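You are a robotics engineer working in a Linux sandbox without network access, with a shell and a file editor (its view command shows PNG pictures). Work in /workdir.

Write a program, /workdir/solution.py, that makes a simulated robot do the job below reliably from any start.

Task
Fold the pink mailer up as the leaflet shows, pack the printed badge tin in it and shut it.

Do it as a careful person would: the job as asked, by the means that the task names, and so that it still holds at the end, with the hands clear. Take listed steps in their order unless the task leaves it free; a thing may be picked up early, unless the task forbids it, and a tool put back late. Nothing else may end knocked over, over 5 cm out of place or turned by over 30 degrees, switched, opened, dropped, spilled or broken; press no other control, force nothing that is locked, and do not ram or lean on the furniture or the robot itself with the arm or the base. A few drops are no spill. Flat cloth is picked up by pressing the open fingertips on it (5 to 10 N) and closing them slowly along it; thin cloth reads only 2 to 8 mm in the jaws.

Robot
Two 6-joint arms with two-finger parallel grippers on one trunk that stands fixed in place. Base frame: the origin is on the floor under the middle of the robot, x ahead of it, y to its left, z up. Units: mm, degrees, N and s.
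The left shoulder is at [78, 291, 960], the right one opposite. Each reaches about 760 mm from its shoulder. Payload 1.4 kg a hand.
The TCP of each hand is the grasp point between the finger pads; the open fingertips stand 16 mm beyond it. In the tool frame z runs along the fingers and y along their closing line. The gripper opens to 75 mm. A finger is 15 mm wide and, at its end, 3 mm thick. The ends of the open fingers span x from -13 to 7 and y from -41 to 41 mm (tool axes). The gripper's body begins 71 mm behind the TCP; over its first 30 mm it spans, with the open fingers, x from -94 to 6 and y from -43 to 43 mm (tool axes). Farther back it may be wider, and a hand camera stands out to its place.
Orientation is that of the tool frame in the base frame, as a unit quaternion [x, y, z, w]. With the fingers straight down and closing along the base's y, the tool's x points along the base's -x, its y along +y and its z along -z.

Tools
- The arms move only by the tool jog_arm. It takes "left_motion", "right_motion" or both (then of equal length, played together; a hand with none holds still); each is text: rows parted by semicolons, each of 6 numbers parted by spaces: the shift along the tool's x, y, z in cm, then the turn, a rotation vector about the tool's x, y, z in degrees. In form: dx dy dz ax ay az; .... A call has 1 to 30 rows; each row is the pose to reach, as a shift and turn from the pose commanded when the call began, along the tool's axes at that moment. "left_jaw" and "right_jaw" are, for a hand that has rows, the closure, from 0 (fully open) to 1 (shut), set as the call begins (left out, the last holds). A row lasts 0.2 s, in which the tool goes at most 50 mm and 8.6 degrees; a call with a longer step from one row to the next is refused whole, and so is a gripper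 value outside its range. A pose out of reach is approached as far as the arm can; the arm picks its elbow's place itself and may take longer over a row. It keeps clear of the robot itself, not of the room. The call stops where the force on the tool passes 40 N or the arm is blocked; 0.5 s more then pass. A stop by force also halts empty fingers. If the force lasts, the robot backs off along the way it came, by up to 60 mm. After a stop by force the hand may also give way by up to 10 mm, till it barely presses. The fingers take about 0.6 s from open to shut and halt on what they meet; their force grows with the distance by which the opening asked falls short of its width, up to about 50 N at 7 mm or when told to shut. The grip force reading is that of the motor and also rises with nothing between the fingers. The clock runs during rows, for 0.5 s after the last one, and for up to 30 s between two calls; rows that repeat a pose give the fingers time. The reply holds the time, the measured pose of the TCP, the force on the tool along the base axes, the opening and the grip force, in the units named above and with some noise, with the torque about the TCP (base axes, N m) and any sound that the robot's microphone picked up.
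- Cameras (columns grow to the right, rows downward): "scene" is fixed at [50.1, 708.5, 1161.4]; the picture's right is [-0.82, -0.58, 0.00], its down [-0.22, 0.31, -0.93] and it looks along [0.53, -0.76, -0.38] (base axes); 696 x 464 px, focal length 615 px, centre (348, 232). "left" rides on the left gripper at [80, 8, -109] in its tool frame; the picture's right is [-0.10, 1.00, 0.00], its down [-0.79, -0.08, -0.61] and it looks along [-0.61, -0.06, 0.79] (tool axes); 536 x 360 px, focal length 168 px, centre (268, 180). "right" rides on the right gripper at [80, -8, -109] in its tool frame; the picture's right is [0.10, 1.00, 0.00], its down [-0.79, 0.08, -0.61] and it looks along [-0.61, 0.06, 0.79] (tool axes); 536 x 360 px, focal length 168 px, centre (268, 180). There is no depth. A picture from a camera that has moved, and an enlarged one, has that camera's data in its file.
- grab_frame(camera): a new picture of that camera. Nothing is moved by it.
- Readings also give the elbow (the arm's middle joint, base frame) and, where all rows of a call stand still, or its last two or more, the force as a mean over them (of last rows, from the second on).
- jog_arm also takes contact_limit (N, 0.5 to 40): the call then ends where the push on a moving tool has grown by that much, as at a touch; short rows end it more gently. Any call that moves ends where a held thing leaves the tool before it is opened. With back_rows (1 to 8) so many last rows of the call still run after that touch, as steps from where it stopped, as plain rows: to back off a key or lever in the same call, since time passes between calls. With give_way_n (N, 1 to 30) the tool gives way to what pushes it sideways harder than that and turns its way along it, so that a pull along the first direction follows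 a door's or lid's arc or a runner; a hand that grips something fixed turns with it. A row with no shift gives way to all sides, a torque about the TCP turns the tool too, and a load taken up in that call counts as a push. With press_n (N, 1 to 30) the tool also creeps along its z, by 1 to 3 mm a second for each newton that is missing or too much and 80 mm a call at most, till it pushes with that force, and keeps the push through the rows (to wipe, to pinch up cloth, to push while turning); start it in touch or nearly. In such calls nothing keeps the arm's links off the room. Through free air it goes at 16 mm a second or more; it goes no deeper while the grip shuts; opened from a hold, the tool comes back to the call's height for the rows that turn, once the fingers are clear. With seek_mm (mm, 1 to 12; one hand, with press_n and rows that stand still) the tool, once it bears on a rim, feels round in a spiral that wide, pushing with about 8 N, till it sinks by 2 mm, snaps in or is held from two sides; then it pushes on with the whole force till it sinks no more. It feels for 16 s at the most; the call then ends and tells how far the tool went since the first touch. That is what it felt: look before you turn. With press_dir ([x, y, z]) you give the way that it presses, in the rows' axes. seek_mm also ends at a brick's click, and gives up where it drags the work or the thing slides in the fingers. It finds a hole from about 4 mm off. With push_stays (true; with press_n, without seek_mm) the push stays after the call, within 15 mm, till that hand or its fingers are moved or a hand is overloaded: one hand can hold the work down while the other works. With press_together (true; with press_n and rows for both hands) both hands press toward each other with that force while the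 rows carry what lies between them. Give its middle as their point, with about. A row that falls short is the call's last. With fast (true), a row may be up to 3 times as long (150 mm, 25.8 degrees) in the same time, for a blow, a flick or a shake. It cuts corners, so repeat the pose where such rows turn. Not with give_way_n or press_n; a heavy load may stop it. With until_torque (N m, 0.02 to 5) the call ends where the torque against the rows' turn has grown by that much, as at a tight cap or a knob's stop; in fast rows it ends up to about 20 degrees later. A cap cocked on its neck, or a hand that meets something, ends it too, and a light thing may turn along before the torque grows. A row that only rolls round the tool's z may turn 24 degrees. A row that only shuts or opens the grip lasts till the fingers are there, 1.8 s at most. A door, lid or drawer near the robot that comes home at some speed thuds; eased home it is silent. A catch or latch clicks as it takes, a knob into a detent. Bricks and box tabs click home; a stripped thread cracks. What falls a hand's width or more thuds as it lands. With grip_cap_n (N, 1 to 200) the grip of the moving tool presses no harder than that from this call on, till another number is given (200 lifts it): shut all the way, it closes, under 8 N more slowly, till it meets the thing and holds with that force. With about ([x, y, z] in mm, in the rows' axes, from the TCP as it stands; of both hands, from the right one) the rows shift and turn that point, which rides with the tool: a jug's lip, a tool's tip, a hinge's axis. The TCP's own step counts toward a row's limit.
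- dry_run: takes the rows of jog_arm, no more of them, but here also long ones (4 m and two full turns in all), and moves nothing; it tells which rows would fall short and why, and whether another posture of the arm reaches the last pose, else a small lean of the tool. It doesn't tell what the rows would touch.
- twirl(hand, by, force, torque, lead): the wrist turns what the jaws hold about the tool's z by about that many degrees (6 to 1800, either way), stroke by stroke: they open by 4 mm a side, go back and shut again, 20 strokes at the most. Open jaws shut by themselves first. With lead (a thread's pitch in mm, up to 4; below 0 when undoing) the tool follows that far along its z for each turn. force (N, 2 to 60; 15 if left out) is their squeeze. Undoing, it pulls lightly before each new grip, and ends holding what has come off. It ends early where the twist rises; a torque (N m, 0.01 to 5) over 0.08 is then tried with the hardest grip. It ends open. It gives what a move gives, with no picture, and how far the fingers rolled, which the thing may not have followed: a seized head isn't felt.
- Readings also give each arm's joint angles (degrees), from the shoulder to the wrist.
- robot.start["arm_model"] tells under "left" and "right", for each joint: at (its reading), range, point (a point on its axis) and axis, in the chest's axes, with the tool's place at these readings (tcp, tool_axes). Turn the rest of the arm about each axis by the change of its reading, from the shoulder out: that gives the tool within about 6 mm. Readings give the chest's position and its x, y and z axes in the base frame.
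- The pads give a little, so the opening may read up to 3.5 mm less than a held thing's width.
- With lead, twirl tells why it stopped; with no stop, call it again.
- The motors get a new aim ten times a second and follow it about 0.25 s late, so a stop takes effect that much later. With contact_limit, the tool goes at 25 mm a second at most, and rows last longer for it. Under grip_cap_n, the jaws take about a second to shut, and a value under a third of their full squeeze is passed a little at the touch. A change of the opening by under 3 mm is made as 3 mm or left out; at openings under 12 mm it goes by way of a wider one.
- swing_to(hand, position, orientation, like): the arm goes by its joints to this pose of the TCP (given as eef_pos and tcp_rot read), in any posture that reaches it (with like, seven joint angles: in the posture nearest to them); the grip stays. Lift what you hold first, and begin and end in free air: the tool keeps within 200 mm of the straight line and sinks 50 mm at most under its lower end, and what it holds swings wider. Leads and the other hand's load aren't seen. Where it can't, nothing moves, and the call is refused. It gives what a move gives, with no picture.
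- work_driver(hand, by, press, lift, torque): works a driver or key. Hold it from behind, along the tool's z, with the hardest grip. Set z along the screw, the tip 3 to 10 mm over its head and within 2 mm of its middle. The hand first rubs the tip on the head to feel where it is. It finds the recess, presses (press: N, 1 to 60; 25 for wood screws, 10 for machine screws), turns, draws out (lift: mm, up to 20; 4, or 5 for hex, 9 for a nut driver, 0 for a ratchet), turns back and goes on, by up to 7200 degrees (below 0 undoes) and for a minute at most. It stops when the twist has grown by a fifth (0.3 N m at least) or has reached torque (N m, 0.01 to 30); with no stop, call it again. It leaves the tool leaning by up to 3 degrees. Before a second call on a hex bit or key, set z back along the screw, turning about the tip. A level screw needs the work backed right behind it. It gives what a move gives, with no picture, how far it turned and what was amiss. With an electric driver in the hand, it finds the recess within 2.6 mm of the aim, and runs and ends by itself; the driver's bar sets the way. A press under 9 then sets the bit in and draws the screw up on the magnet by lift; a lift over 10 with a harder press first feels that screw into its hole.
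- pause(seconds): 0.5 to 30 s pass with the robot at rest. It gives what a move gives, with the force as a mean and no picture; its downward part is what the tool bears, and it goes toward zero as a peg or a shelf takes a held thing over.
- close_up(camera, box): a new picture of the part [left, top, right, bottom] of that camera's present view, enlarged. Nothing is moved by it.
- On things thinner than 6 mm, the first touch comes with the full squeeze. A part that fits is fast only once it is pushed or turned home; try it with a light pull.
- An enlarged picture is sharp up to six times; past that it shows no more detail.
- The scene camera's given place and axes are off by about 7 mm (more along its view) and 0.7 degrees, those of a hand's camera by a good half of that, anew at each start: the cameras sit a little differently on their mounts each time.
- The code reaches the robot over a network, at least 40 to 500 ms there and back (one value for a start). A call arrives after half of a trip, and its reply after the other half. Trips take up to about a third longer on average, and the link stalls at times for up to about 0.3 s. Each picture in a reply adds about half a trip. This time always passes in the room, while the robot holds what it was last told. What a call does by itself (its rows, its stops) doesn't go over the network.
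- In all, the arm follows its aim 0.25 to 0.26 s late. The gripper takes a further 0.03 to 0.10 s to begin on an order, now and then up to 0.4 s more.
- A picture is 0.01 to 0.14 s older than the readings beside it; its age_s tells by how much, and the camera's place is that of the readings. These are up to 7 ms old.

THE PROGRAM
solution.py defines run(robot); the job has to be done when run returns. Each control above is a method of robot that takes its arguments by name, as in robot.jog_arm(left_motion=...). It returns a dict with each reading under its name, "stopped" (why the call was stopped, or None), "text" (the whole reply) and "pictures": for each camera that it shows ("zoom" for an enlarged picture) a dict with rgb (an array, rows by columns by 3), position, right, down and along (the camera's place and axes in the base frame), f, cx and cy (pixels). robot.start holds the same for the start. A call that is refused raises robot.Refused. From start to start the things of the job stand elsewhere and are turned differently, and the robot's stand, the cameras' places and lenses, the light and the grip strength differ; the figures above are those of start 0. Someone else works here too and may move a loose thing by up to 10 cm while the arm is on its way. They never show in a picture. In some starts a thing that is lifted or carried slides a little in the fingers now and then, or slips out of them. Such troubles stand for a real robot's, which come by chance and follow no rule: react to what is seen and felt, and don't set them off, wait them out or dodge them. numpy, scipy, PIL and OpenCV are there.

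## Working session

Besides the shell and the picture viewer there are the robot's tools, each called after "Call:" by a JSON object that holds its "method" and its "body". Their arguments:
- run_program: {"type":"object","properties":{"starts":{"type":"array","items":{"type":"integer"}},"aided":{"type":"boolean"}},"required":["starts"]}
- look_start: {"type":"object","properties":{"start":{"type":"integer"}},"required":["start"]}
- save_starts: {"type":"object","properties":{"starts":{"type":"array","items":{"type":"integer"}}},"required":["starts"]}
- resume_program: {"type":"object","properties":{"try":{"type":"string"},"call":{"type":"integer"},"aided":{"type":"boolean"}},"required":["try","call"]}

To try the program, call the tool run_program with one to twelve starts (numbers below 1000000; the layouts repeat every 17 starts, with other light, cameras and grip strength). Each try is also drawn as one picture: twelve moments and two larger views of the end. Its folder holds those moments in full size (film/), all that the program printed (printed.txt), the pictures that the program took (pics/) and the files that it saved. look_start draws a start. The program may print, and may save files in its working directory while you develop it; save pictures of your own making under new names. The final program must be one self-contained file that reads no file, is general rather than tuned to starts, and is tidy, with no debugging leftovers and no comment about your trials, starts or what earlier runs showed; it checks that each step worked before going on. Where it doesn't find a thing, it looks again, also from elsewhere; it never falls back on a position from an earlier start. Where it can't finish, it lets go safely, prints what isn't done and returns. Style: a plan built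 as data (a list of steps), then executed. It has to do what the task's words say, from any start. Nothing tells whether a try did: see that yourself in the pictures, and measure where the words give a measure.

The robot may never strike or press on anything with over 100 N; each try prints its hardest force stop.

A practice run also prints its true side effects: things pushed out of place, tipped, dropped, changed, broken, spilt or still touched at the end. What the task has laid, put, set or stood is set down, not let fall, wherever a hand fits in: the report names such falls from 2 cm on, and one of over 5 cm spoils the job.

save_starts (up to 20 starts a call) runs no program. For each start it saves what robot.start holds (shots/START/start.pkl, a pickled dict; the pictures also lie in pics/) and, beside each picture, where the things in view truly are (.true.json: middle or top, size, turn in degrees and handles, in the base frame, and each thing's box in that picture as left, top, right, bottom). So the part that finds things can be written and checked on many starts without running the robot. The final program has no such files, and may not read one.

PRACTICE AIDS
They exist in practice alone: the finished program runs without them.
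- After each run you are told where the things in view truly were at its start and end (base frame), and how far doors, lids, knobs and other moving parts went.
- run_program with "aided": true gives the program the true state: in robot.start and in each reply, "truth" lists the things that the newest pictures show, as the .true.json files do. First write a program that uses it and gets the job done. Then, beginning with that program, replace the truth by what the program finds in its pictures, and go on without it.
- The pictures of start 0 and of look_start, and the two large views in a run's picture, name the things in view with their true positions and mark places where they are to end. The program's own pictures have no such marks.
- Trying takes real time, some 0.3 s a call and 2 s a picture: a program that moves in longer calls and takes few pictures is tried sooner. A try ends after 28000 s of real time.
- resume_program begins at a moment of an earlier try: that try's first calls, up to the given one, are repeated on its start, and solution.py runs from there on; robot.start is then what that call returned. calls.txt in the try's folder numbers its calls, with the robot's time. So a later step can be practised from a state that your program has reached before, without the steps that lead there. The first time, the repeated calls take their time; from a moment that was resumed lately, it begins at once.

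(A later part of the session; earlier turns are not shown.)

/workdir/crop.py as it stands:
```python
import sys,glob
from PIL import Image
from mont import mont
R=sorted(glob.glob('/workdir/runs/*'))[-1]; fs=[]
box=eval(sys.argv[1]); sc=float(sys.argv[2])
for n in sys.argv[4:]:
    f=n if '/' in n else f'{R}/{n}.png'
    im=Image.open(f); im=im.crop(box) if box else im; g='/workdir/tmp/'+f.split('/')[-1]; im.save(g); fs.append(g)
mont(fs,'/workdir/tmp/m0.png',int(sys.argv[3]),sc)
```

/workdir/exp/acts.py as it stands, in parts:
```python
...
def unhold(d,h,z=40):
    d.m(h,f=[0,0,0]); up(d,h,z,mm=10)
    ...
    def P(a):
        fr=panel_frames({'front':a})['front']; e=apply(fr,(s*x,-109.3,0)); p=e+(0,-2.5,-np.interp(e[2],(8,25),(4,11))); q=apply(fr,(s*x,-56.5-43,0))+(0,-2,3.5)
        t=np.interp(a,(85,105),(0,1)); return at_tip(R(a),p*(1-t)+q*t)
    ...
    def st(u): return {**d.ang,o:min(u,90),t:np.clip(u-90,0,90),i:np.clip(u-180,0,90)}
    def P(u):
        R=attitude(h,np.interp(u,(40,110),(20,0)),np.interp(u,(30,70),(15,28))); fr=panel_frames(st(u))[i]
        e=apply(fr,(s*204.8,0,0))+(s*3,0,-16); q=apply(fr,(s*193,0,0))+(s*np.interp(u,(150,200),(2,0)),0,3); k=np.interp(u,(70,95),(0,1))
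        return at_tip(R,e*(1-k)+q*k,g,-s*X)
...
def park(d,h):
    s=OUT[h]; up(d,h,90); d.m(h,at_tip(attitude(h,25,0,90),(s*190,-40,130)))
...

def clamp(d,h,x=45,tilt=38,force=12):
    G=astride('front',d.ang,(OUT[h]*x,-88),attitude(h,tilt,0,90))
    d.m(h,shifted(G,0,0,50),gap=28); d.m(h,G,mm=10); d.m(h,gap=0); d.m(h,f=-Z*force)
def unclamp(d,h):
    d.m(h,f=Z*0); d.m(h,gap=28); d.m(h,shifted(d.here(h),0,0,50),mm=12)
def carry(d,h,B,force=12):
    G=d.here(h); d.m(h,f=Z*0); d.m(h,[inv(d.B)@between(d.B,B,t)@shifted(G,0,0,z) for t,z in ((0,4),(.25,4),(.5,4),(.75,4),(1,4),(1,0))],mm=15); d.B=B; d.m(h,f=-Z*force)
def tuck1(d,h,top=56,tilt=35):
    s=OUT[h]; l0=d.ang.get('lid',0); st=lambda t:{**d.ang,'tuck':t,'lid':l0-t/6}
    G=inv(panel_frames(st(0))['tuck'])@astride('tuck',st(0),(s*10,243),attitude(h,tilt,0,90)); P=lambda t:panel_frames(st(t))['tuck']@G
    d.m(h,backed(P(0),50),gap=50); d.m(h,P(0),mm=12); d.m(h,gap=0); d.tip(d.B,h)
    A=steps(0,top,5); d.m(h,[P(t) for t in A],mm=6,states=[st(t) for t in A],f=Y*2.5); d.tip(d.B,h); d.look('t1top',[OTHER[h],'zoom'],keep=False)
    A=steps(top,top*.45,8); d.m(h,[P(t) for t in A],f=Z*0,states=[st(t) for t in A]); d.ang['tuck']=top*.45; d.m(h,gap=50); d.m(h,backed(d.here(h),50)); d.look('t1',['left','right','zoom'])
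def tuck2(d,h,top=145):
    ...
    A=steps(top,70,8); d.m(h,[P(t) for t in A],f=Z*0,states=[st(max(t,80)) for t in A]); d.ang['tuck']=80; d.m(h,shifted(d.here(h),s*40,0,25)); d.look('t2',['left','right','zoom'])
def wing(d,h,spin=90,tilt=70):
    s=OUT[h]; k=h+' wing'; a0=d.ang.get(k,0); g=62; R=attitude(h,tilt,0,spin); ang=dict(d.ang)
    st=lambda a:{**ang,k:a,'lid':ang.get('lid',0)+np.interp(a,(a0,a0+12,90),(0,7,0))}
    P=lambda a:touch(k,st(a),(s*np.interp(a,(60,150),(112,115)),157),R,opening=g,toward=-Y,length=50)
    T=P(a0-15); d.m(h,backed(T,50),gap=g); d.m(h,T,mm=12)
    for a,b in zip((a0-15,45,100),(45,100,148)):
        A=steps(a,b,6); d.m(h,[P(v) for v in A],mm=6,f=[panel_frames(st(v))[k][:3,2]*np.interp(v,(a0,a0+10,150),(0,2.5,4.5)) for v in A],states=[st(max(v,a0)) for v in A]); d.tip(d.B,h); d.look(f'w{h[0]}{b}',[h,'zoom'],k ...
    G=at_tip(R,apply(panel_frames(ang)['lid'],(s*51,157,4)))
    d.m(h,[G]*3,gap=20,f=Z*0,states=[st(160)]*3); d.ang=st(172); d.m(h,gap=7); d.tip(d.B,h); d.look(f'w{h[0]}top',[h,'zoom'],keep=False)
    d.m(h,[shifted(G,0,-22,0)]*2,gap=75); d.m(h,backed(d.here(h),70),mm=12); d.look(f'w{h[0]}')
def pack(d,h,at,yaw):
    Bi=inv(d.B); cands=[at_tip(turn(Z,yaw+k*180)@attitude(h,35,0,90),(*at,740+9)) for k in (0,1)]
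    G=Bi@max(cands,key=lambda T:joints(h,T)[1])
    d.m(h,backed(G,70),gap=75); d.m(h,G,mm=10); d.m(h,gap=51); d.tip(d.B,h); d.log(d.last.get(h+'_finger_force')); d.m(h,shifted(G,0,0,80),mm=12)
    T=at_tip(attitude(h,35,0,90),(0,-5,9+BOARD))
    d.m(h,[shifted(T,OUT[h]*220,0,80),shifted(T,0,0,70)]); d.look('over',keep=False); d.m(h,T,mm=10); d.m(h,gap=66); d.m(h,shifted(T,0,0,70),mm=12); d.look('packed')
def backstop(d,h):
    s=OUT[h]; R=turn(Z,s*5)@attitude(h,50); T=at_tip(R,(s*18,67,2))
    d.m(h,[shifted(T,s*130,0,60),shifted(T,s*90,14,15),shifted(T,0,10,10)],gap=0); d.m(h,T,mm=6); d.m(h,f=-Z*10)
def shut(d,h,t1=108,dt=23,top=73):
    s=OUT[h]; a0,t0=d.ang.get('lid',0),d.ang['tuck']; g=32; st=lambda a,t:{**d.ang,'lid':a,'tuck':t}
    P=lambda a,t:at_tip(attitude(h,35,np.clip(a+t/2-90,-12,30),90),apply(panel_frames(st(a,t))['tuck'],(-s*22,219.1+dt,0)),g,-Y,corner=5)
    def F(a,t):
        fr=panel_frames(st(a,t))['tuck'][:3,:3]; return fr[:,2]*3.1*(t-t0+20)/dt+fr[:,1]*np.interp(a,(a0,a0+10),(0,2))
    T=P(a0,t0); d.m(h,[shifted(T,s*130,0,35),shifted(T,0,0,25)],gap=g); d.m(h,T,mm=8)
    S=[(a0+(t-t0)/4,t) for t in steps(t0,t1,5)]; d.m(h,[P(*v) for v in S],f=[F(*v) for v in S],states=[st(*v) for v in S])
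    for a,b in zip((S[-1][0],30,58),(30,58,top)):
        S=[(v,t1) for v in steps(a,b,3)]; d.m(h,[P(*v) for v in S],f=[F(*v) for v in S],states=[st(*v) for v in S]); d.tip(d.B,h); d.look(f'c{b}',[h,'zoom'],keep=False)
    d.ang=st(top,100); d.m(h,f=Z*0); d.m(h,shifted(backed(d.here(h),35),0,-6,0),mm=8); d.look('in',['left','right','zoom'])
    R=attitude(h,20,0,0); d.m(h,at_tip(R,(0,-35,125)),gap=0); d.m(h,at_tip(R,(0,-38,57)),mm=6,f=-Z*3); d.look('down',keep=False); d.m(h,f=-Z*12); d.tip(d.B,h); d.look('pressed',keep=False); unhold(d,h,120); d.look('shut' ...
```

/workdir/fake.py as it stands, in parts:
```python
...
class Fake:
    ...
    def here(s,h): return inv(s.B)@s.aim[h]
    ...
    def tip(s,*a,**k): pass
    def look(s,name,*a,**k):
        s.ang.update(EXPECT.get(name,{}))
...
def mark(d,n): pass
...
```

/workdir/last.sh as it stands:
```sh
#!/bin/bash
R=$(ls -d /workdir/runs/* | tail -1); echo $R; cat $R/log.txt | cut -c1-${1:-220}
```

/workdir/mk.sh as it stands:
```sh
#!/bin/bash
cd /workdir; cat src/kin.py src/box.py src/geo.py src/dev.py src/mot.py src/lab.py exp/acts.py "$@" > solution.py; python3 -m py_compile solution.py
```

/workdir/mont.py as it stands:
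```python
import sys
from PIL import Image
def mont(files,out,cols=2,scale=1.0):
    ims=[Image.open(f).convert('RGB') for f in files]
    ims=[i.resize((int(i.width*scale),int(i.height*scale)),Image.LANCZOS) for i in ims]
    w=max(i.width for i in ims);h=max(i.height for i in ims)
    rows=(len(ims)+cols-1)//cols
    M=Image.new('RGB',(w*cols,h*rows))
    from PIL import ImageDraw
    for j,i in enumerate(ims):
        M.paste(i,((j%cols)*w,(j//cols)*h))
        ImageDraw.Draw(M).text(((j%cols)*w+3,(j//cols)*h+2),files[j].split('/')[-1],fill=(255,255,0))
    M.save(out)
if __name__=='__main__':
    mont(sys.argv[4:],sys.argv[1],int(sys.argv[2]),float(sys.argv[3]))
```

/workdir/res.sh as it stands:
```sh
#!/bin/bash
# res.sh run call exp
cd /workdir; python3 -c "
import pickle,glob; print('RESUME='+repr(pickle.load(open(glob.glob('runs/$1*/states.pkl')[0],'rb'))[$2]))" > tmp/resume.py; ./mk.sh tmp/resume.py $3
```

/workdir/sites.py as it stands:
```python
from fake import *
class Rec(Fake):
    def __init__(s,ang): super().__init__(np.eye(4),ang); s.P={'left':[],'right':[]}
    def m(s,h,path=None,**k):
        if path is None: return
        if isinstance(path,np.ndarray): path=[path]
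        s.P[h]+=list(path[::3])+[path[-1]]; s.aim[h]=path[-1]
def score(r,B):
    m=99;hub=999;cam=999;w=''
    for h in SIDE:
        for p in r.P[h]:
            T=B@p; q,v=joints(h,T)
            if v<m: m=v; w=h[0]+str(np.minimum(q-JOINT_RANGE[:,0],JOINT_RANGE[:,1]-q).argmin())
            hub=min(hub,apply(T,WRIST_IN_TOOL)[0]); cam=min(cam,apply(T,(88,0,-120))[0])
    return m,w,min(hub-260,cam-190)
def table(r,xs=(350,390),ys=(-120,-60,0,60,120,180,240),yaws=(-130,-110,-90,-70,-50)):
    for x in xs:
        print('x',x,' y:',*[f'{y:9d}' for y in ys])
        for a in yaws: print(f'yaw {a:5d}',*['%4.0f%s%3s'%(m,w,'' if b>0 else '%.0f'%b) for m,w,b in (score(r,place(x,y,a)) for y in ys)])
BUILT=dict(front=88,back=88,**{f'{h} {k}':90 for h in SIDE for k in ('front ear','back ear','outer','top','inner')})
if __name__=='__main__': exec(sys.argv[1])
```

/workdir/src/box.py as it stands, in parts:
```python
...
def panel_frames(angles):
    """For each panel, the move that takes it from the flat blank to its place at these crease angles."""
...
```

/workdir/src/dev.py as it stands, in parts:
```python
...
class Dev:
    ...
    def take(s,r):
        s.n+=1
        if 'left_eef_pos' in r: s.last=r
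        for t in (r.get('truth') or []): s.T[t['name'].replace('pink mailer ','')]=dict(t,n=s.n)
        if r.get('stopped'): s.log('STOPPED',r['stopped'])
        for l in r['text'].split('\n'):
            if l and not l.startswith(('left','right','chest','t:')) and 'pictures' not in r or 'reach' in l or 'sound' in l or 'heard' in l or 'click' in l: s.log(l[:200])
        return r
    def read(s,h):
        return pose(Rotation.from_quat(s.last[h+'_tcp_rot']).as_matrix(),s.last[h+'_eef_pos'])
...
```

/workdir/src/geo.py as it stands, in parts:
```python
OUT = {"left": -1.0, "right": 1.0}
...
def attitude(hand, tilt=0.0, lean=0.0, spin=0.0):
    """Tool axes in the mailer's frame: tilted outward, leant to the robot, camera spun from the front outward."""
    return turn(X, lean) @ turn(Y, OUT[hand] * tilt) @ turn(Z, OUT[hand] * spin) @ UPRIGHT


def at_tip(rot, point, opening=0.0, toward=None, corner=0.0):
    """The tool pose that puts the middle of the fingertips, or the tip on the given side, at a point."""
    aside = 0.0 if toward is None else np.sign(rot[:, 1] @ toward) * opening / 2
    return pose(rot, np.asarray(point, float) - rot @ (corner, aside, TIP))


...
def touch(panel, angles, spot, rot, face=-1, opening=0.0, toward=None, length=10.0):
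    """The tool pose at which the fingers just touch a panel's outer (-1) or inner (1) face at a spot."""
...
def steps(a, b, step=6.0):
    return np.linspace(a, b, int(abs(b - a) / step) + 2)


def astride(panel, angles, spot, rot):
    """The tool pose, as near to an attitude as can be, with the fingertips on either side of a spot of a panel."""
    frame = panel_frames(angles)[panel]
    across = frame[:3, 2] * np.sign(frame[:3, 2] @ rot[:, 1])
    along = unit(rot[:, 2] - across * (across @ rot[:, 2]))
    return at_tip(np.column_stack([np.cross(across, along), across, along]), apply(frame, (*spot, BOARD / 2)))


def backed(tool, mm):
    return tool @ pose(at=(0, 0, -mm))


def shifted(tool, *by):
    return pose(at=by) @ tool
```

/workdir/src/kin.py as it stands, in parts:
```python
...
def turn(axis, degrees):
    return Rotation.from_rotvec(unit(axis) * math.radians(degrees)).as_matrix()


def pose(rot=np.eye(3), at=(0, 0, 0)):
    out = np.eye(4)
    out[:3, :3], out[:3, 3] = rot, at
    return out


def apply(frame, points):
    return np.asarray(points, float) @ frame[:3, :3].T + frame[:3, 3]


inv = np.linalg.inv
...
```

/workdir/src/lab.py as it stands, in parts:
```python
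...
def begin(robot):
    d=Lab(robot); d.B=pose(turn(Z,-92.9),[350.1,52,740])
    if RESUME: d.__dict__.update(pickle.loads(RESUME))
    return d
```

Call:
{"method": "resume_program", "body": {"try": "041_start10", "call": 390, "aided": true}}

```text
start 10: the program crashed; ended at 824 s after 33 calls; force stops 0; side effects: shop mailer front is still touched; picture: runs/042_start10/film.png
truly, at the start (base frame, mm): pink mailer middle [350.0, 52.0, 741.0], turned -93.0 degrees; printed badge tin middle [387.0, -255.0, 752.0], turned 137.0 degrees; pink mailer inside top [354.0, 52.0, 743.0], turned -93.0 degrees; pink mailer front wall middle [267.0, 56.0, 741.0], turned to 0.0 degrees (shut 90.0, open 0.0); pink mailer right inner wall middle [341.0, -127.0, 741.0], turned to 0.0 degrees (shut 90.0, open 0.0); pink mailer left outer wall middle [356.0, 172.0, 741.0], turned to -0.0 degrees (shut 90.0, open 0.0); pink mailer left front ear middle [274.0, 171.0, 741.0], turned to -0.0 degrees (shut 90.0, open 0.0); pink mailer right wall top middle [343.0, -98.0, 741.0], turned to 0.0 degrees (shut 90.0, open 0.0); pink mailer back wall middle [433.0, 48.0, 741.0], turned to -0.0 degrees (shut 90.0, open 0.0); pink mailer left wall top middle [357.0, 202.0, 741.0], turned to 0.0 degrees (shut 90.0, open 0.0); pink mailer right outer wall middle [344.0, -68.0, 741.0], turned to -0.0 degrees (shut 90.0, open 0.0); pink mailer left back ear middle [437.0, 163.0, 741.0], turned to 0.0 degrees (shut 90.0, open 0.0); pink mailer right front ear middle [263.0, -58.0, 741.0], turned to -0.0 degrees (shut 90.0, open 0.0); pink mailer left inner wall middle [359.0, 231.0, 741.0], turned to 0.0 degrees (shut 90.0, open 0.0); pink mailer right back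 ear middle [426.0, -66.0, 741.0], turned to 0.0 degrees (shut 90.0, open 0.0); pink mailer lid middle [514.0, 44.0, 741.0], turned to -0.0 degrees (shut 90.0, open 0.0)
truly, at the end (base frame, mm): pink mailer middle [345.0, 41.0, 742.0], turned -60.0 degrees; printed badge tin middle [344.0, 51.0, 755.0], turned -64.0 degrees; pink mailer inside top [348.0, 43.0, 743.0], turned -60.0 degrees; pink mailer front wall middle [296.0, 13.0, 768.0], turned to 90.4 degrees (shut 90.0, open 0.0); pink mailer left inner wall middle [302.0, 116.0, 770.0], turned to 98.6 degrees (shut 90.0, open 0.0); pink mailer left wall top middle [300.0, 120.0, 795.0], turned to 80.5 degrees (shut 90.0, open 0.0); pink mailer left outer wall middle [298.0, 123.0, 768.0], turned to 89.6 degrees (shut 90.0, open 0.0); pink mailer right wall top middle [389.0, -37.0, 795.0], turned to 80.2 degrees (shut 90.0, open 0.0); pink mailer right outer wall middle [391.0, -40.0, 768.0], turned to 89.6 degrees (shut 90.0, open 0.0); pink mailer right inner wall middle [388.0, -34.0, 770.0], turned to 98.9 degrees (shut 90.0, open 0.0); pink mailer back wall middle [394.0, 69.0, 768.0], turned to 90.8 degrees (shut 90.0, open 0.0); pink mailer left lid wing middle [339.0, 154.0, 850.0], turned to 8.6 degrees (shut 90.0, open 0.0); pink mailer lid middle [391.0, 68.0, 849.0], turned to 1.4 degrees (shut 90.0, open 0.0); pink mailer right lid wing middle [441.0, -20.0, 851.0], turned to 1.3 degrees (shut 90.0, open 0.0); pink mailer right back ear middle [417.0, -21.0, 766.0], turned to 89.5 degrees (shut 90.0, open 0.0); pink mailer tuck flap middle [370.0, 55.0, 906.0], turned to 81.9 degrees (shut 90.0, open 0.0)
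truly, parts that move: pink mailer front wall turns from 90 (shut) to 0 (open) degrees: 0 at the start, 0 to 91.4 on the way, 90.4 at the end; pink mailer right inner wall turns from 90 (shut) to 0 (open) degrees: 0 at the start, 0 to 99 on the way, 98.9 at the end; pink mailer left outer wall turns from 90 (shut) to 0 (open) degrees: -0 at the start, -0 to 90.5 on the way, 89.6 at the end; pink mailer left front ear turns from 90 (shut) to 0 (open) degrees: -0 at the start, -0 to 93.3 on the way, 89.5 at the end; pink mailer right wall top turns from 90 (shut) to 0 (open) degrees: 0 at the start, 0 to 80.2 on the way, 80.2 at the end; pink mailer back wall turns from 90 (shut) to 0 (open) degrees: -0 at the start, -0 to 91.5 on the way, 90.8 at the end; pink mailer left wall top turns from 90 (shut) to 0 (open) degrees: 0 at the start, 0 to 98.6 on the way, 80.5 at the end; pink mailer right outer wall turns from 90 (shut) to 0 (open) degrees: -0 at the start, -0 to 89.6 on the way, 89.6 at the end
Traceback (most recent call last):
  File "solution.py", line 575, in run
    unclamp(d,'right'); d.m('right',shifted(d.here('right'),120,0,0)); park(d,'left'); d.look('free'); clamp(d,'left'); carry(d,'left',pose(turn(Z,-96),[385,20,740])); d.look('carried')
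                                                                                                       ~~~~~^^^^^^^^^^
  File "solution.py", line 519, in clamp
    d.m(h,shifted(G,0,0,50),gap=28); d.m(h,G,mm=10); d.m(h,gap=0); d.m(h,f=-Z*force)
                                                                   ~~~^^^^^^^^^^^^^^
  File "solution.py", line 355, in m
    return s.mv(mm=mm,**a,**kw)
           ~~~~^^^^^^^^^^^^^^^^
  File "solution.py", line 320, in mv
    if r['stopped'] or 'out of reach' in r['text']: raise SystemError('stopped')
                                                    ^^^^^^^^^^^^^^^^^^^^^^^^^^^^
SystemError: stopped
```

```bash
cd /workdir && ./last.sh 400 | sed -E 's/ [lr](fe|be|o|t|i)=[0-9]+//g'
```

```text
/workdir/runs/042_start10
[394]  l aim [-105.6   67.9  101.3] err [-1.7  3.1  0.8] F [-1.2  1.4  0.2] gap 61.9
[396] wl45 BOX [387.1  40.8] -84.0 z 743.0 tilt 2 front=91 back=92 lid=7 lw=20 rw=1
[397]  l aim [-79.8  58.5 103.1] err [ 0.2 17.9  8.3] F [-2.5  5.3 -0.4] gap 61.9
[399] wl100 BOX [386.4  40.7] -84.0 z 744.0 tilt 2 front=91 back=92 lid=10 lw=14
[400]  l aim [-83.4  25.3 104.3] err [ 2.2 37.9 16.5] F [ 2.2  6.7 -1.4] gap 61.6
[402] wl148 BOX [380.6  43.9] -80.7 z 744.0 tilt 3 front=91 lid=11 tuck=82 lw=14
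[404]  l aim [-51.   56.5 102. ] err [-2.3  4.5  0.4] F [-1.4 -2.4  1.5] gap 7.1
[406] wltop BOX [381.3  43.8] -81.1 z 743.0 tilt 1 front=91 back=91 lid=3 tuck=82 lw=12
[410] wl BOX [372.   47.9] -77.5 z 744.0 tilt 2 front=91 back=92 lid=9 lw=16 rw=1
[411] MARK wl
[419] free BOX [346.   41.6] -60.6 z 741.0 tilt 0 front=91 tuck=82 lw=9 rw=1
[423] left hand out of reach, approached as far as the arm can: row 5 (row 5: the arm would meet the robot's body; short by 6.0 mm and 1.0 degrees)
```

```bash
cd /workdir && python3 crop.py None 0.9 3 wl45_l wl100_l wl148_l wl45_z wl100_z wl148_z
```

```text
(no output)
```

View /workdir/tmp/m0.png

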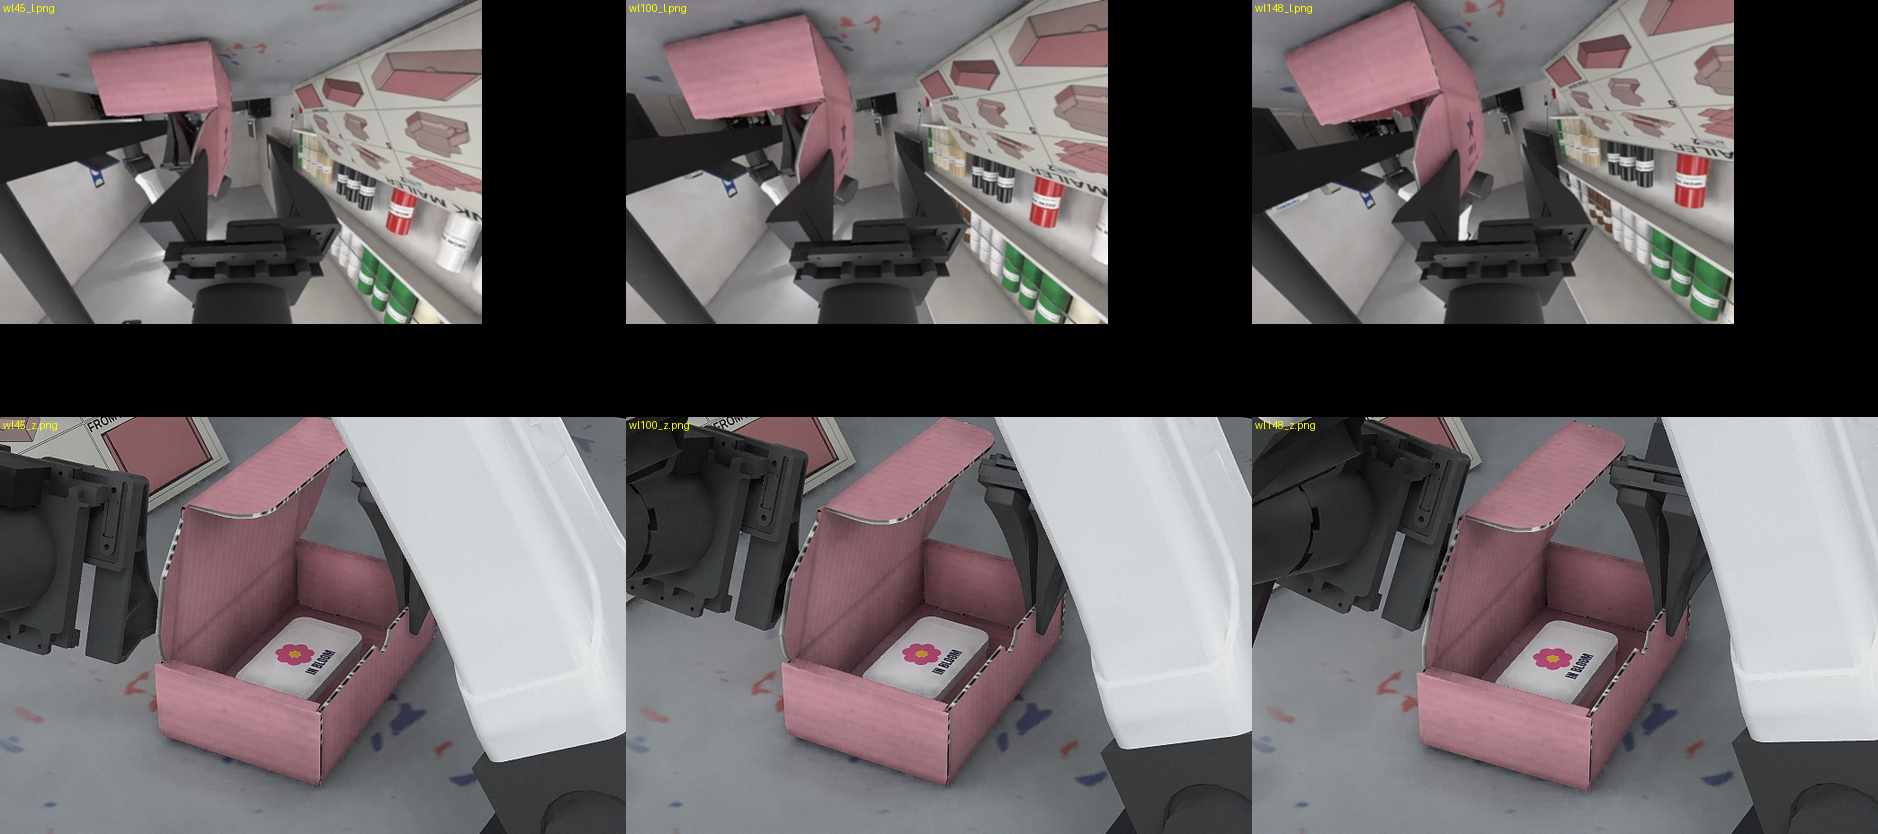

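```bash
cd /workdir
cat >> exp/acts.py <<'E'
def wing1(d,h,top=162,tilt=27,wait=8):
    s=OUT[h]; k=h+' wing'; st=lambda a:{**d.ang,k:a}; a0=d.ang.get(k,0)
    G=inv(panel_frames(st(0))[k])@astride(k,st(0),(s*117,183),attitude(h,tilt,0,90)); P=lambda a:panel_frames(st(a))[k]@G
    d.m(h,backed(P(a0),50),gap=40); d.m(h,P(a0),mm=12); d.m(h,gap=0); d.tip(d.B,h)
    for a,b in zip((a0,90,145),(90,145,top)):
        A=steps(a,b,6); d.m(h,[P(t) for t in A],states=[st(t) for t in A]); d.tip(d.B,h); d.look(f'w{h[0]}{b}',[h,'zoom'],keep=False)
    if hasattr(d,'r'): d.take(d.r.pause(seconds=wait))
    A=steps(top,84,7); d.m(h,[P(t) for t in A],states=[st(t) for t in A]); d.ang[k]=86; d.m(h,gap=14); d.m(h,backed(d.here(h),50),mm=12); d.look('w'+h[0],['left','right','zoom'])
E
sed -i 's/def clamp(d,h,x=45,tilt=38/def clamp(d,h,x=35,tilt=54/; s/(OUT\[h\]\*x,-88)/(OUT[h]*x,-89)/' exp/acts.py
python3 sites.py "
r=Rec(BUILT); clamp(r,'right'); wing1(r,'left'); table(r,yaws=(-100,-90,-80,-70))
B=place(388,41,-84)
d=Fake(B,BUILT); park(d,'right'); park(d,'left');clamp(d,'right'); wing1(d,'left')
"
```

```text
x 350  y:      -120       -60         0        60       120       180       240
yaw  -100  -22l3     -10l3       8l3      15l3      11l3       6l3      -0l5   
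yaw   -90  -22l3     -13l3       2l5       9l5      18l5      13l3       7l3   
yaw   -80  -25l3     -15l3      -7l5      -1l5       8l5      17l5      13l3   
yaw   -70  -28l3     -23l5     -17l5     -10l5      -2l5       7l5      18l5   
x 390  y:      -120       -60         0        60       120       180       240
yaw  -100  -33l3     -16l3       1l3       9l3       5l3      -0l3      -7l3   
yaw   -90  -33l3     -20l3      -3l3      10l3      14l3       9l3       2l3   
yaw   -80  -31l3     -23l3      -6l3       3l5      10l5      17l3      10l3   
yaw   -70  -29l3     -26l3     -14l5      -7l5       0l5       9l5      17l3   
clamp 131 r 1  | front:tip=-1@0-0 front:fing=-1@0-0
clamp 131 r 1  | front:fing=-1@0-0
wing1 186 l 1  | left wing:tip=-1@0-0 left wing:fing=-1@0-0
wing1 188 l 17  | left wing:fing=-1@0-16
wing1 188 l 11 arms=26cam/rail | left wing:fing=-1@0-10 tuck:fing=-4@2-10 tuck:rail=2@10-10
wing1 188 l 4 jm=4q5 arms=12cam/arm | tuck:fing=-11@0-3 tuck:rail=-7@0-3 left wing:fing=-1@0-3 lid:fing=1@2-3
wing1 190 l 13 jm=4q5 arms=12cam/arm | lid:fing=1@0-0 tuck:fing=-11@0-9 tuck:rail=-7@0-3 left wing:fing=-1@0-12
wing1 190 l 1  | tuck:fing=4@0-0 left wing:tip=4@0-0 left wing:fing=4@0-0
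wing1 190 l 7  | left wing:fing=4@0-0
```

```bash
cd /workdir && python3 - <<'E'
s=open('/workdir/exp/acts.py').read()
a=s.index("def wing(d,h"); b=s.index("def pack")
s=s[:a]+s[b:]
a=s.index("def wing1(d,h")
s=s[:a]+'''def wing1(d,h,top=122,tilt=27):
    s=OUT[h]; k=h+' wing'; st=lambda a:{**d.ang,k:a}; a0=d.ang.get(k,0)
    G=inv(panel_frames(st(0))[k])@astride(k,st(0),(s*111,183),attitude(h,tilt,0,90)); P=lambda a:panel_frames(st(a))[k]@G
    d.m(h,backed(P(a0),50),gap=40); d.m(h,P(a0),mm=12); d.m(h,gap=0); d.tip(d.B,h)
    A=steps(a0,top,6); d.m(h,[P(t) for t in A],states=[st(t) for t in A]); d.tip(d.B,h); d.look(f'w{h[0]}top',[h],keep=False)
    A=steps(top,64,7); d.m(h,[P(t) for t in A],states=[st(t) for t in A]); d.ang[k]=66; d.m(h,gap=30); d.m(h,backed(d.here(h),60),mm=12); d.look('w'+h[0])
def wing2(d,h,tilt=55,crush=14):
    s=OUT[h]; k=h+' wing'; a0=d.ang[k]; g=50; R=attitude(h,tilt,0,90); ang=dict(d.ang); st=lambda a:{**ang,k:a}
    P=lambda a:touch(k,st(a),(s*np.interp(a,(90,145),(113,116)),170),R,opening=g,toward=-Y,length=4)
    T=P(a0-10); d.m(h,shifted(T,s*45,0,30),gap=g); d.m(h,T,mm=12)
    for a,b in zip((a0-10,105),(105,146)):
        A=steps(a,b,6); d.m(h,[P(v) for v in A],mm=6,f=[panel_frames(st(v))[k][:3,2]*np.interp(v,(a0-5,a0+5,120,150),(0,1.5,4.3,4.8)) for v in A],states=[st(max(v,a0)) for v in A]); d.tip(d.B,h); d.look(f'w{h[0]}{b}',[h,'zoom'],keep=False)
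    G=at_tip(R,apply(panel_frames(ang)['lid'],(s*32,170,crush/2)))
    d.m(h,[shifted(G,s*x,-3,0) for x in (14,7,0)],gap=26,f=-s*X*2,states=[st(155)]*3); d.ang=st(165); d.m(h,G,gap=crush,f=Z*0); d.tip(d.B,h); d.look(f'w{h[0]}crush',[h,'zoom'],keep=False)
    d.m(h,[shifted(G,s*10,-12,0),shifted(G,s*20,-24,0)],gap=75); d.ang=st(92); d.m(h,shifted(d.here(h),s*70,0,30),mm=12); d.look(f'w{h[0]}2')
'''
s=s.replace("def clamp(d,h,x=35,tilt=54","def clamp(d,h,x=40,tilt=44")
open('/workdir/exp/acts.py','w').write(s)
E
python3 sites.py "
r=Rec(BUILT); clamp(r,'right'); wing1(r,'left'); wing2(r,'left'); table(r,xs=(370,),yaws=(-100,-90,-80,-70))
B=place(388,41,-84)
d=Fake(B,BUILT); park(d,'right'); park(d,'left');clamp(d,'right'); wing1(d,'left'); wing2(d,'left')
"
cat > exp/e15.py <<'E'
def run(robot):
    d=begin(robot)
    wing1(d,'left'); mark(d,'w1'); wing2(d,'left'); mark(d,'wl')
    unclamp(d,'right'); d.m('right',shifted(d.here('right'),120,0,0)); park(d,'left'); d.look('free'); clamp(d,'left'); carry(d,'left',pose(turn(Z,-96),[380,-40,740])); d.look('carried')
    wing1(d,'right'); wing2(d,'right'); mark(d,'wr')
    d.m('right',at_tip(attitude('right',35,0,90),(140,50,220))); tuck1(d,'right'); tuck2(d,'right'); mark(d,'t2')
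E
./res.sh 041 359 exp/e15.py
```

```text
x 370  y:      -120       -60         0        60       120       180       240
yaw  -100    9l3      16l3      15l3       7l5      -5l5     -15l3     -30l3   
yaw   -90    9l3      25l3      25l3      19l5       5l5      -8l5     -17l5   
yaw   -80    6l3      20l3      29l3      30l3      16l5       1l5     -10l5   
yaw   -70   -0l3      14l3      24l3      31l3      29l5      11l5      -2l5   
clamp 131 r 1  | front:tip=-1@0-0 front:fing=-1@0-0
clamp 131 r 1  | front:fing=-1@0-0
wing1 176 l 1  | left wing:tip=-1@0-0 left wing:fing=-1@0-0
wing1 177 l 22  | left wing:fing=-1@0-21 tuck:fing=-2@7-21
wing1 178 l 10  | tuck:fing=-2@0-9 left wing:fing=-1@0-9
wing1 178 l 1  | tuck:fing=3@0-0
wing2 184 l 10  | left wing:fing=3@2-9
wing2 184 l 8  | left wing:fing=2@0-7 lid:fing=2@6-7
wing2 186 l 3  | lid:fing=1@0-2 tuck:fing=-0@0-2 left wing:fing=2@0-2 tuck:rail=3@2-2
wing2 186 l 1  | lid:fing=-2@0-0 tuck:fing=-3@0-0 tuck:rail=2@0-0 left wing:fing=-1@0-0
wing2 187 l 4  | lid:fing=5@3-3 tuck:fing=3@3-3
wing2 187 l 10  | lid:fing=5@0-2 tuck:fing=3@0-1
```

Call:
{"method": "resume_program", "body": {"try": "041_start10", "call": 359, "aided": true}}

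```text
start 10: the program ran to its end; ended at 891 s after 102 calls; force stops 0; side effects: shop mailer front is still touched; picture: runs/043_start10/film.png
truly, at the start (base frame, mm): pink mailer middle [350.0, 52.0, 741.0], turned -93.0 degrees; printed badge tin middle [387.0, -255.0, 752.0], turned 137.0 degrees; pink mailer inside top [354.0, 52.0, 743.0], turned -93.0 degrees; pink mailer front wall middle [267.0, 56.0, 741.0], turned to 0.0 degrees (shut 90.0, open 0.0); pink mailer right inner wall middle [341.0, -127.0, 741.0], turned to 0.0 degrees (shut 90.0, open 0.0); pink mailer left outer wall middle [356.0, 172.0, 741.0], turned to -0.0 degrees (shut 90.0, open 0.0); pink mailer left front ear middle [274.0, 171.0, 741.0], turned to -0.0 degrees (shut 90.0, open 0.0); pink mailer right wall top middle [343.0, -98.0, 741.0], turned to 0.0 degrees (shut 90.0, open 0.0); pink mailer back wall middle [433.0, 48.0, 741.0], turned to -0.0 degrees (shut 90.0, open 0.0); pink mailer left wall top middle [357.0, 202.0, 741.0], turned to 0.0 degrees (shut 90.0, open 0.0); pink mailer right outer wall middle [344.0, -68.0, 741.0], turned to -0.0 degrees (shut 90.0, open 0.0); pink mailer left back ear middle [437.0, 163.0, 741.0], turned to 0.0 degrees (shut 90.0, open 0.0); pink mailer right front ear middle [263.0, -58.0, 741.0], turned to -0.0 degrees (shut 90.0, open 0.0); pink mailer left inner wall middle [359.0, 231.0, 741.0], turned to 0.0 degrees (shut 90.0, open 0.0); pink mailer right back ear middle [426.0, -66.0, 741.0], turned to 0.0 degrees (shut 90.0, open 0.0); pink mailer lid middle [514.0, 44.0, 741.0], turned to -0.0 degrees (shut 90.0, open 0.0)
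truly, at the end (base frame, mm): pink mailer middle [380.0, -37.0, 742.0], turned -94.0 degrees; printed badge tin middle [382.0, -28.0, 755.0], turned -95.0 degrees; pink mailer inside top [384.0, -37.0, 743.0], turned -94.0 degrees; pink mailer front wall middle [324.0, -32.0, 768.0], turned to 90.1 degrees (shut 90.0, open 0.0); pink mailer left inner wall middle [387.0, 49.0, 770.0], turned to 98.6 degrees (shut 90.0, open 0.0); pink mailer left wall top middle [387.0, 53.0, 795.0], turned to 80.6 degrees (shut 90.0, open 0.0); pink mailer left outer wall middle [387.0, 57.0, 768.0], turned to 89.5 degrees (shut 90.0, open 0.0); pink mailer tuck flap middle [418.0, -40.0, 908.0], turned to 82.9 degrees (shut 90.0, open 0.0); pink mailer right lid wing middle [414.0, -120.0, 851.0], turned to 93.5 degrees (shut 90.0, open 0.0); pink mailer left lid wing middle [426.0, 41.0, 851.0], turned to 92.0 degrees (shut 90.0, open 0.0); pink mailer back wall middle [437.0, -41.0, 768.0], turned to 89.3 degrees (shut 90.0, open 0.0); pink mailer lid middle [439.0, -41.0, 849.0], turned to -1.4 degrees (shut 90.0, open 0.0); pink mailer right inner wall middle [373.0, -123.0, 770.0], turned to 98.9 degrees (shut 90.0, open 0.0); pink mailer right wall top middle [373.0, -127.0, 795.0], turned to 80.2 degrees (shut 90.0, open 0.0); pink mailer right outer wall middle [373.0, -130.0, 768.0], turned to 89.5 degrees (shut 90.0, open 0.0); mailer leaflet middle [748.0, -20.0, 873.0], turned -89.0 degrees
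truly, parts that move: pink mailer front wall turns from 90 (shut) to 0 (open) degrees: 0 at the start, 0 to 90.4 on the way, 90.1 at the end; pink mailer right inner wall turns from 90 (shut) to 0 (open) degrees: 0 at the start, 0 to 99 on the way, 98.9 at the end; pink mailer left outer wall turns from 90 (shut) to 0 (open) degrees: -0 at the start, -0 to 90.5 on the way, 89.5 at the end; pink mailer left front ear turns from 90 (shut) to 0 (open) degrees: -0 at the start, -0 to 93.3 on the way, 89.5 at the end; pink mailer right wall top turns from 90 (shut) to 0 (open) degrees: 0 at the start, 0 to 80.2 on the way, 80.2 at the end; pink mailer back wall turns from 90 (shut) to 0 (open) degrees: -0 at the start, -0 to 90.8 on the way, 89.3 at the end; pink mailer left wall top turns from 90 (shut) to 0 (open) degrees: 0 at the start, 0 to 98.6 on the way, 80.6 at the end; pink mailer right outer wall turns from 90 (shut) to 0 (open) degrees: -0 at the start, -0 to 89.6 on the way, 89.5 at the end
```

```bash
cd /workdir && ./last.sh 400 | sed -E 's/ [lr](fe|be|o|t|i)=[0-9]+//g'
```

```text
/workdir/runs/043_start10
[362]  l aim [-111.    59.4  127.9] err [ 0.2  0.1 -2.3] F [-1.6  1.4  2.7] gap 2.3
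[363]  l aim [-66.5  34.9 128.6] err [-1.5  0.8 -1.9] F [-7.1 -4.9 -1.8] gap 2.3
[364] wltop BOX [387.6  41. ] -84.1 z 742.0 tilt 0 front=90 back=90 lid=-1 tuck=-17 lw=121
[369] wl BOX [387.6  41. ] -84.1 z 742.0 tilt 0 front=90 back=90 lid=-1 tuck=-5 lw=64 rw=1
[370] MARK w1
[373]  l aim [-78.2  51.5 115.8] err [7.1 0.7 4.1] F [-2.3  2.9  1. ] gap 50.1
[375] wl105 BOX [387.6  41. ] -84.1 z 741.0 tilt 0 front=90 back=90 lid=-1 tuck=-5 lw=115 rw=1
[376]  l aim [-79.1  26.8 116.5] err [ 3.  24.8 11.3] F [-1.4  2.4 -1. ] gap 50.1
[378] wl146 BOX [387.7  40.9] -84.1 z 741.0 tilt 0 front=90 back=89 lid=-2 tuck=-5 lw=106
[380]  l aim [-32.  53. 115.] err [ 0.8  2.5 -0.3] F [ 0.2 -2.1  0.2] gap 13.8
[382] wlcrush BOX [392.1  35.7] -86.3 z 742.0 tilt 0 front=90 back=91 lid=2 tuck=-4 lw=166
[386] wl2 BOX [392.1  35.8] -86.3 z 741.0 tilt 0 front=90 back=90 lw=92 rw=1
[387] MARK wl
[395] free BOX [391.9  36.7] -85.7 z 741.0 tilt 0 front=90 lw=92 rw=1
[404] carried BOX [376.4 -38.9] -95.8 z 742.0 tilt 0 front=90 back=90 lw=92 rw=1
[407]  r aim [111.   54.6 127.9] err [ 0.5  1.3 -2.6] F [-0.2  0.5  1.8] gap 2.1
[408]  r aim [ 66.5  30.6 127.6] err [ 2.   2.  -1.1] F [ 5.7 -1.1 -1.3] gap 2.1
[409] wrtop BOX [376.  -38.9] -95.9 z 742.0 tilt 0 front=90 tuck=-20 lw=92 rw=122
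[414] wr BOX [376.1 -39. ] -96.1 z 742.0 tilt 0 front=90 back=90 tuck=-7 lw=92 rw=64
[417]  r aim [ 78.2  48.3 114.5] err [-4.9  0.8  2.7] F [ 1.9  1.9 -1. ] gap 50.1
[419] wr105 BOX [376.4 -39. ] -95.9 z 742.0 tilt 0 front=90 lid=-1 tuck=-7 lw=92 rw=112
[420]  r aim [ 79.2  23.4 114.2] err [-4.5 25.6 11.6] F [2.  6.1 0.3] gap 50.1
[422] wr146 BOX [376.4 -39. ] -95.9 z 742.0 tilt 0 front=90 lid=-2 tuck=-7 lw=92 rw=109
[424]  r aim [ 32.   49.8 114.8] err [-0.1  4.9  1.2] F [ 0.5 -3.5  1. ] gap 13.1
[426] wrcrush BOX [380.1 -36. ] -94.1 z 742.0 tilt 0 front=90 back=91 lid=2 tuck=-5 lw=92 rw=167
[430] wr2 BOX [379.9 -36.2] -94.3 z 742.0 tilt 0 front=90 back=91 lid=1 lw=92 rw=94
[431] MARK wr
[435]  r aim [ 10.   52.2 187.8] err [ 0.5 -1.6 -2.8] F [ 1.5 -1.4  0.4] gap 2.1
[436]  r aim [ 10.   52.9 178.9] err [ 3.7  1.7 -0.8] F [ 0.6 -1.1  3.4] gap 2.3
[438] t1top BOX [380.  -36.3] -94.4 z 741.0 tilt 0 front=90 back=88 lid=-3 tuck=52 lw=92 rw=94
[444] t1 BOX [380.  -36.3] -94.4 z 742.0 tilt 0 front=90 back=89 lid=-1 tuck=24 lw=92 rw=94
[447]  r aim [  9.7  -3.  177.5] err [1.4 4.2 2.4] F [0.7 2.8 5.8] gap 0.0
[449] t2_60 BOX [379.7 -36.6] -94.4 z 741.0 tilt 0 front=90 back=89 lid=-2 tuck=57 lw=92 rw=94
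[450]  r aim [ 11.8  -8.4 142.6] err [ 3.   3.6 -4.7] F [-1.8  3.   2.8] gap 0.0
[452] t2_100 BOX [379.9 -36.7] -94.4 z 741.0 tilt 0 front=90 back=89 lid=-2 tuck=107 lw=92 rw=94
[453]  r aim [ 15.   16.1 102.5] err [ 4.1  5.7 -3.6] F [-0.4  1.1  6.8] gap 0.0
[455] t2_145 BOX [379.9 -36.7] -94.4 z 741.0 tilt 0 front=90 back=89 lid=-4 tuck=148 lw=92 rw=94
[460] t2 BOX [380.  -36.7] -94.3 z 742.0 tilt 0 front=90 back=89 lid=-1 tuck=83 lw=92 rw=94
[461] MARK t2
```

```bash
cd /workdir
sed -i 's/np.clip(a+t\/2-90,-12,30),90)/np.clip(a+t\/2-90,-12,20),90)/; s/R=attitude(h,20,0,0); d.m(h,at_tip(R,(0,-35,125)),gap=0)/R=attitude(h,20,0,90); d.m(h,at_tip(R,(0,-35,125)),gap=0)/' exp/acts.py
cat > exp/e16.py <<'E'
def run(robot):
    d=begin(robot)
    d.m('right',shifted(d.here('right'),110,0,0)); carry(d,'left',pose(turn(Z,-94),[390,0,740])); unclamp(d,'left'); d.m('left',shifted(d.here('left'),-130,0,0)); d.look('free'); mark(d,'free')
    backstop(d,'left'); shut(d,'right'); mark(d,'shut'); unhold(d,'left',12); d.m('left',[shifted(d.here('left'),0,12,0),shifted(d.here('left'),-100,12,60)]); d.take(d.r.pause(seconds=20)); d.look('end',['left','right','zoom'])
E
python3 sites.py "
d=Fake(place(390,0,-94),{**BUILT,'tuck':82,'left wing':95,'right wing':95}); park(d,'right'); park(d,'left'); backstop(d,'left'); shut(d,'right')
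"; ./res.sh 043 461 exp/e16.py
```

```text
backstop 161 l 2  | back:fing=3@1-1 lid:rail=4@1-1
backstop 161 l 1  | back:fing=3@0-0 lid:rail=4@0-0
shut 167 r 36 jm=7q3 | 
shut 167 r 4 jm=8q3 | 
shut 168 r 7 jm=12q3 | OTHER back:fing=3@0-6 OTHER lid:rail=4@0-0
shut 170 r 9  | OTHER back:fing=3@0-8
shut 170 r 11  | OTHER back:fing=3@0-10
shut 170 r 7  | OTHER back:fing=3@0-6 tuck:fing=4@3-6 lid:fing=4@5-6
shut 171 r 1  | lid:fing=4@0-0 tuck:fing=2@0-0
shut 172 r 9  | lid:fing=-5@5-8 tuck:fing=-3@5-8
shut 172 r 1  | lid:fing=-5@0-0 tuck:fing=-3@0-0
unhold 8 r 1  | lid:fing=-5@0-0 tuck:fing=-3@0-0
up 2 r 8  | lid:fing=-4@0-2 tuck:fing=-1@0-2
```

Call:
{"method": "resume_program", "body": {"try": "043_start10", "call": 461, "aided": true}}

```text
start 10: the program ran to its end; ended at 999 s after 51 calls; force stops 0; side effects: shop mailer is still touched; shop mailer front is still touched; shop mailer lid is still touched; shop mailer flap is still touched; picture: runs/044_start10/film.png
truly, at the start (base frame, mm): pink mailer middle [350.0, 52.0, 741.0], turned -93.0 degrees; printed badge tin middle [387.0, -255.0, 752.0], turned 137.0 degrees; pink mailer inside top [354.0, 52.0, 743.0], turned -93.0 degrees; pink mailer front wall middle [267.0, 56.0, 741.0], turned to 0.0 degrees (shut 90.0, open 0.0); pink mailer right inner wall middle [341.0, -127.0, 741.0], turned to 0.0 degrees (shut 90.0, open 0.0); pink mailer left outer wall middle [356.0, 172.0, 741.0], turned to -0.0 degrees (shut 90.0, open 0.0); pink mailer left front ear middle [274.0, 171.0, 741.0], turned to -0.0 degrees (shut 90.0, open 0.0); pink mailer right wall top middle [343.0, -98.0, 741.0], turned to 0.0 degrees (shut 90.0, open 0.0); pink mailer back wall middle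 [433.0, 48.0, 741.0], turned to -0.0 degrees (shut 90.0, open 0.0); pink mailer left wall top middle [357.0, 202.0, 741.0], turned to 0.0 degrees (shut 90.0, open 0.0); pink mailer right outer wall middle [344.0, -68.0, 741.0], turned to -0.0 degrees (shut 90.0, open 0.0); pink mailer left back ear middle [437.0, 163.0, 741.0], turned to 0.0 degrees (shut 90.0, open 0.0); pink mailer right front ear middle [263.0, -58.0, 741.0], turned to -0.0 degrees (shut 90.0, open 0.0); pink mailer left inner wall middle [359.0, 231.0, 741.0], turned to 0.0 degrees (shut 90.0, open 0.0); pink mailer right back ear middle [426.0, -66.0, 741.0], turned to 0.0 degrees (shut 90.0, open 0.0); pink mailer lid middle [514.0, 44.0, 741.0], turned to -0.0 degrees (shut 90.0, open 0.0)
truly, at the end (base frame, mm): pink mailer middle [216.0, -15.0, 803.0], turned -94.0 degrees; printed badge tin middle [247.0, -9.0, 801.0], turned -94.0 degrees; pink mailer lid middle [288.0, -21.0, 876.0], turned to 32.1 degrees (shut 90.0, open 0.0); pink mailer tuck flap middle [283.0, -21.0, 907.0], turned to 172.0 degrees (shut 90.0, open 0.0); pink mailer left lid wing middle [275.0, 62.0, 876.0], turned to 92.0 degrees (shut 90.0, open 0.0); pink mailer back wall middle [278.0, -20.0, 798.0], turned to 90.8 degrees (shut 90.0, open 0.0); pink mailer left wall top middle [250.0, 73.0, 850.0], turned to 80.6 degrees (shut 90.0, open 0.0); pink mailer right lid wing middle [263.0, -100.0, 875.0], turned to 93.4 degrees (shut 90.0, open 0.0); pink mailer left inner wall middle [237.0, 70.0, 828.0], turned to 98.5 degrees (shut 90.0, open 0.0); pink mailer front wall middle [180.0, -13.0, 854.0], turned to 90.1 degrees (shut 90.0, open 0.0); pink mailer right wall top middle [236.0, -107.0, 849.0], turned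 to 80.3 degrees (shut 90.0, open 0.0); pink mailer left front ear middle [208.0, 76.0, 841.0], turned to 89.5 degrees (shut 90.0, open 0.0); pink mailer right inner wall middle [224.0, -102.0, 827.0], turned to 98.8 degrees (shut 90.0, open 0.0); pink mailer right outer wall middle [222.0, -109.0, 825.0], turned to 89.6 degrees (shut 90.0, open 0.0); mailer leaflet middle [748.0, -20.0, 873.0], turned -89.0 degrees
truly, parts that move: pink mailer front wall turns from 90 (shut) to 0 (open) degrees: 0 at the start, 0 to 90.4 on the way, 90.1 at the end; pink mailer right inner wall turns from 90 (shut) to 0 (open) degrees: 0 at the start, 0 to 98.9 on the way, 98.8 at the end; pink mailer left outer wall turns from 90 (shut) to 0 (open) degrees: -0 at the start, -0 to 89.6 on the way, 89.5 at the end; pink mailer left front ear turns from 90 (shut) to 0 (open) degrees: -0 at the start, -0 to 89.5 on the way, 89.5 at the end; pink mailer right wall top turns from 90 (shut) to 0 (open) degrees: 0 at the start, 0 to 80.3 on the way, 80.3 at the end; pink mailer back wall turns from 90 (shut) to 0 (open) degrees: -0 at the start, -0 to 91.5 on the way, 90.8 at the end; pink mailer left wall top turns from 90 (shut) to 0 (open) degrees: 0 at the start, 0 to 80.6 on the way, 80.6 at the end; pink mailer right outer wall turns from 90 (shut) to 0 (open) degrees: -0 at the start, -0 to 89.6 on the way, 89.6 at the end
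```

```bash
cd /workdir && ./last.sh 400 | sed -E 's/ [lr](fe|be|o|t|i)=[0-9]+//g'
```

```text
/workdir/runs/044_start10
[471] free BOX [386.   -1.9] -95.5 z 741.0 tilt 0 front=90 back=89 lid=-1 tuck=83 lw=92 rw=94
[472] MARK free
[479]  r aim [-26.1   2.8 135.1] err [ 5.9 23.1 -4.4] F [-2.6  5.   2.9] gap 32.2
[481] c30 BOX [386.  -2.] -95.4 z 741.0 tilt 0 front=90 back=91 lid=11 tuck=136 lw=92 rw=94
[482]  r aim [-26.1 -31.5  96.2] err [ 5.5 33.2 13.6] F [-0.6  3.1  3.2] gap 32.4
[484] c58 BOX [371.   -0.1] -97.3 z 741.0 tilt 0 front=90 back=92 lid=22 tuck=141 lw=92 rw=93
[485]  r aim [-26.1 -36.9  68.7] err [ 0.4 42.3 25.5] F [0.  1.7 4.3] gap 32.4
[487] c73 BOX [369.3   0.9] -98.7 z 741.0 tilt 0 front=90 back=92 lid=24 tuck=140 lw=92 rw=93
[492] in BOX [311.3 -14.4] -95.4 z 742.0 tilt 0 front=90 back=91 lid=17 tuck=139 lw=92 rw=93
[496] down BOX [237.3 -14.6] -96.4 z 794.0 tilt 69 front=90 back=90 lid=71 tuck=172 lw=92 rw=93
[497]  r aim [  0. -38.  57.] err [-9.9 14.1  1. ] F [ 1.4  1.3 11. ] gap 8.3
[499] pressed BOX [236.4 -15.7] -96.4 z 794.0 tilt 71 front=90 back=87 lid=76 tuck=172 lw=92 rw=93
[504] shut BOX [224.7 -16. ] -94.1 z 802.0 tilt 31 front=90 back=91 lid=32 tuck=172 lw=92 rw=93
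[505] MARK shut
[512] end BOX [225.2 -16. ] -94.3 z 803.0 tilt 30 front=90 back=91 lid=32 tuck=172 lw=92 rw=93
```

```bash
cd /workdir && python3 crop.py None 0.85 3 c30_r c58_r c73_r c30_z c58_z c73_z
```

```text
(no output)
```

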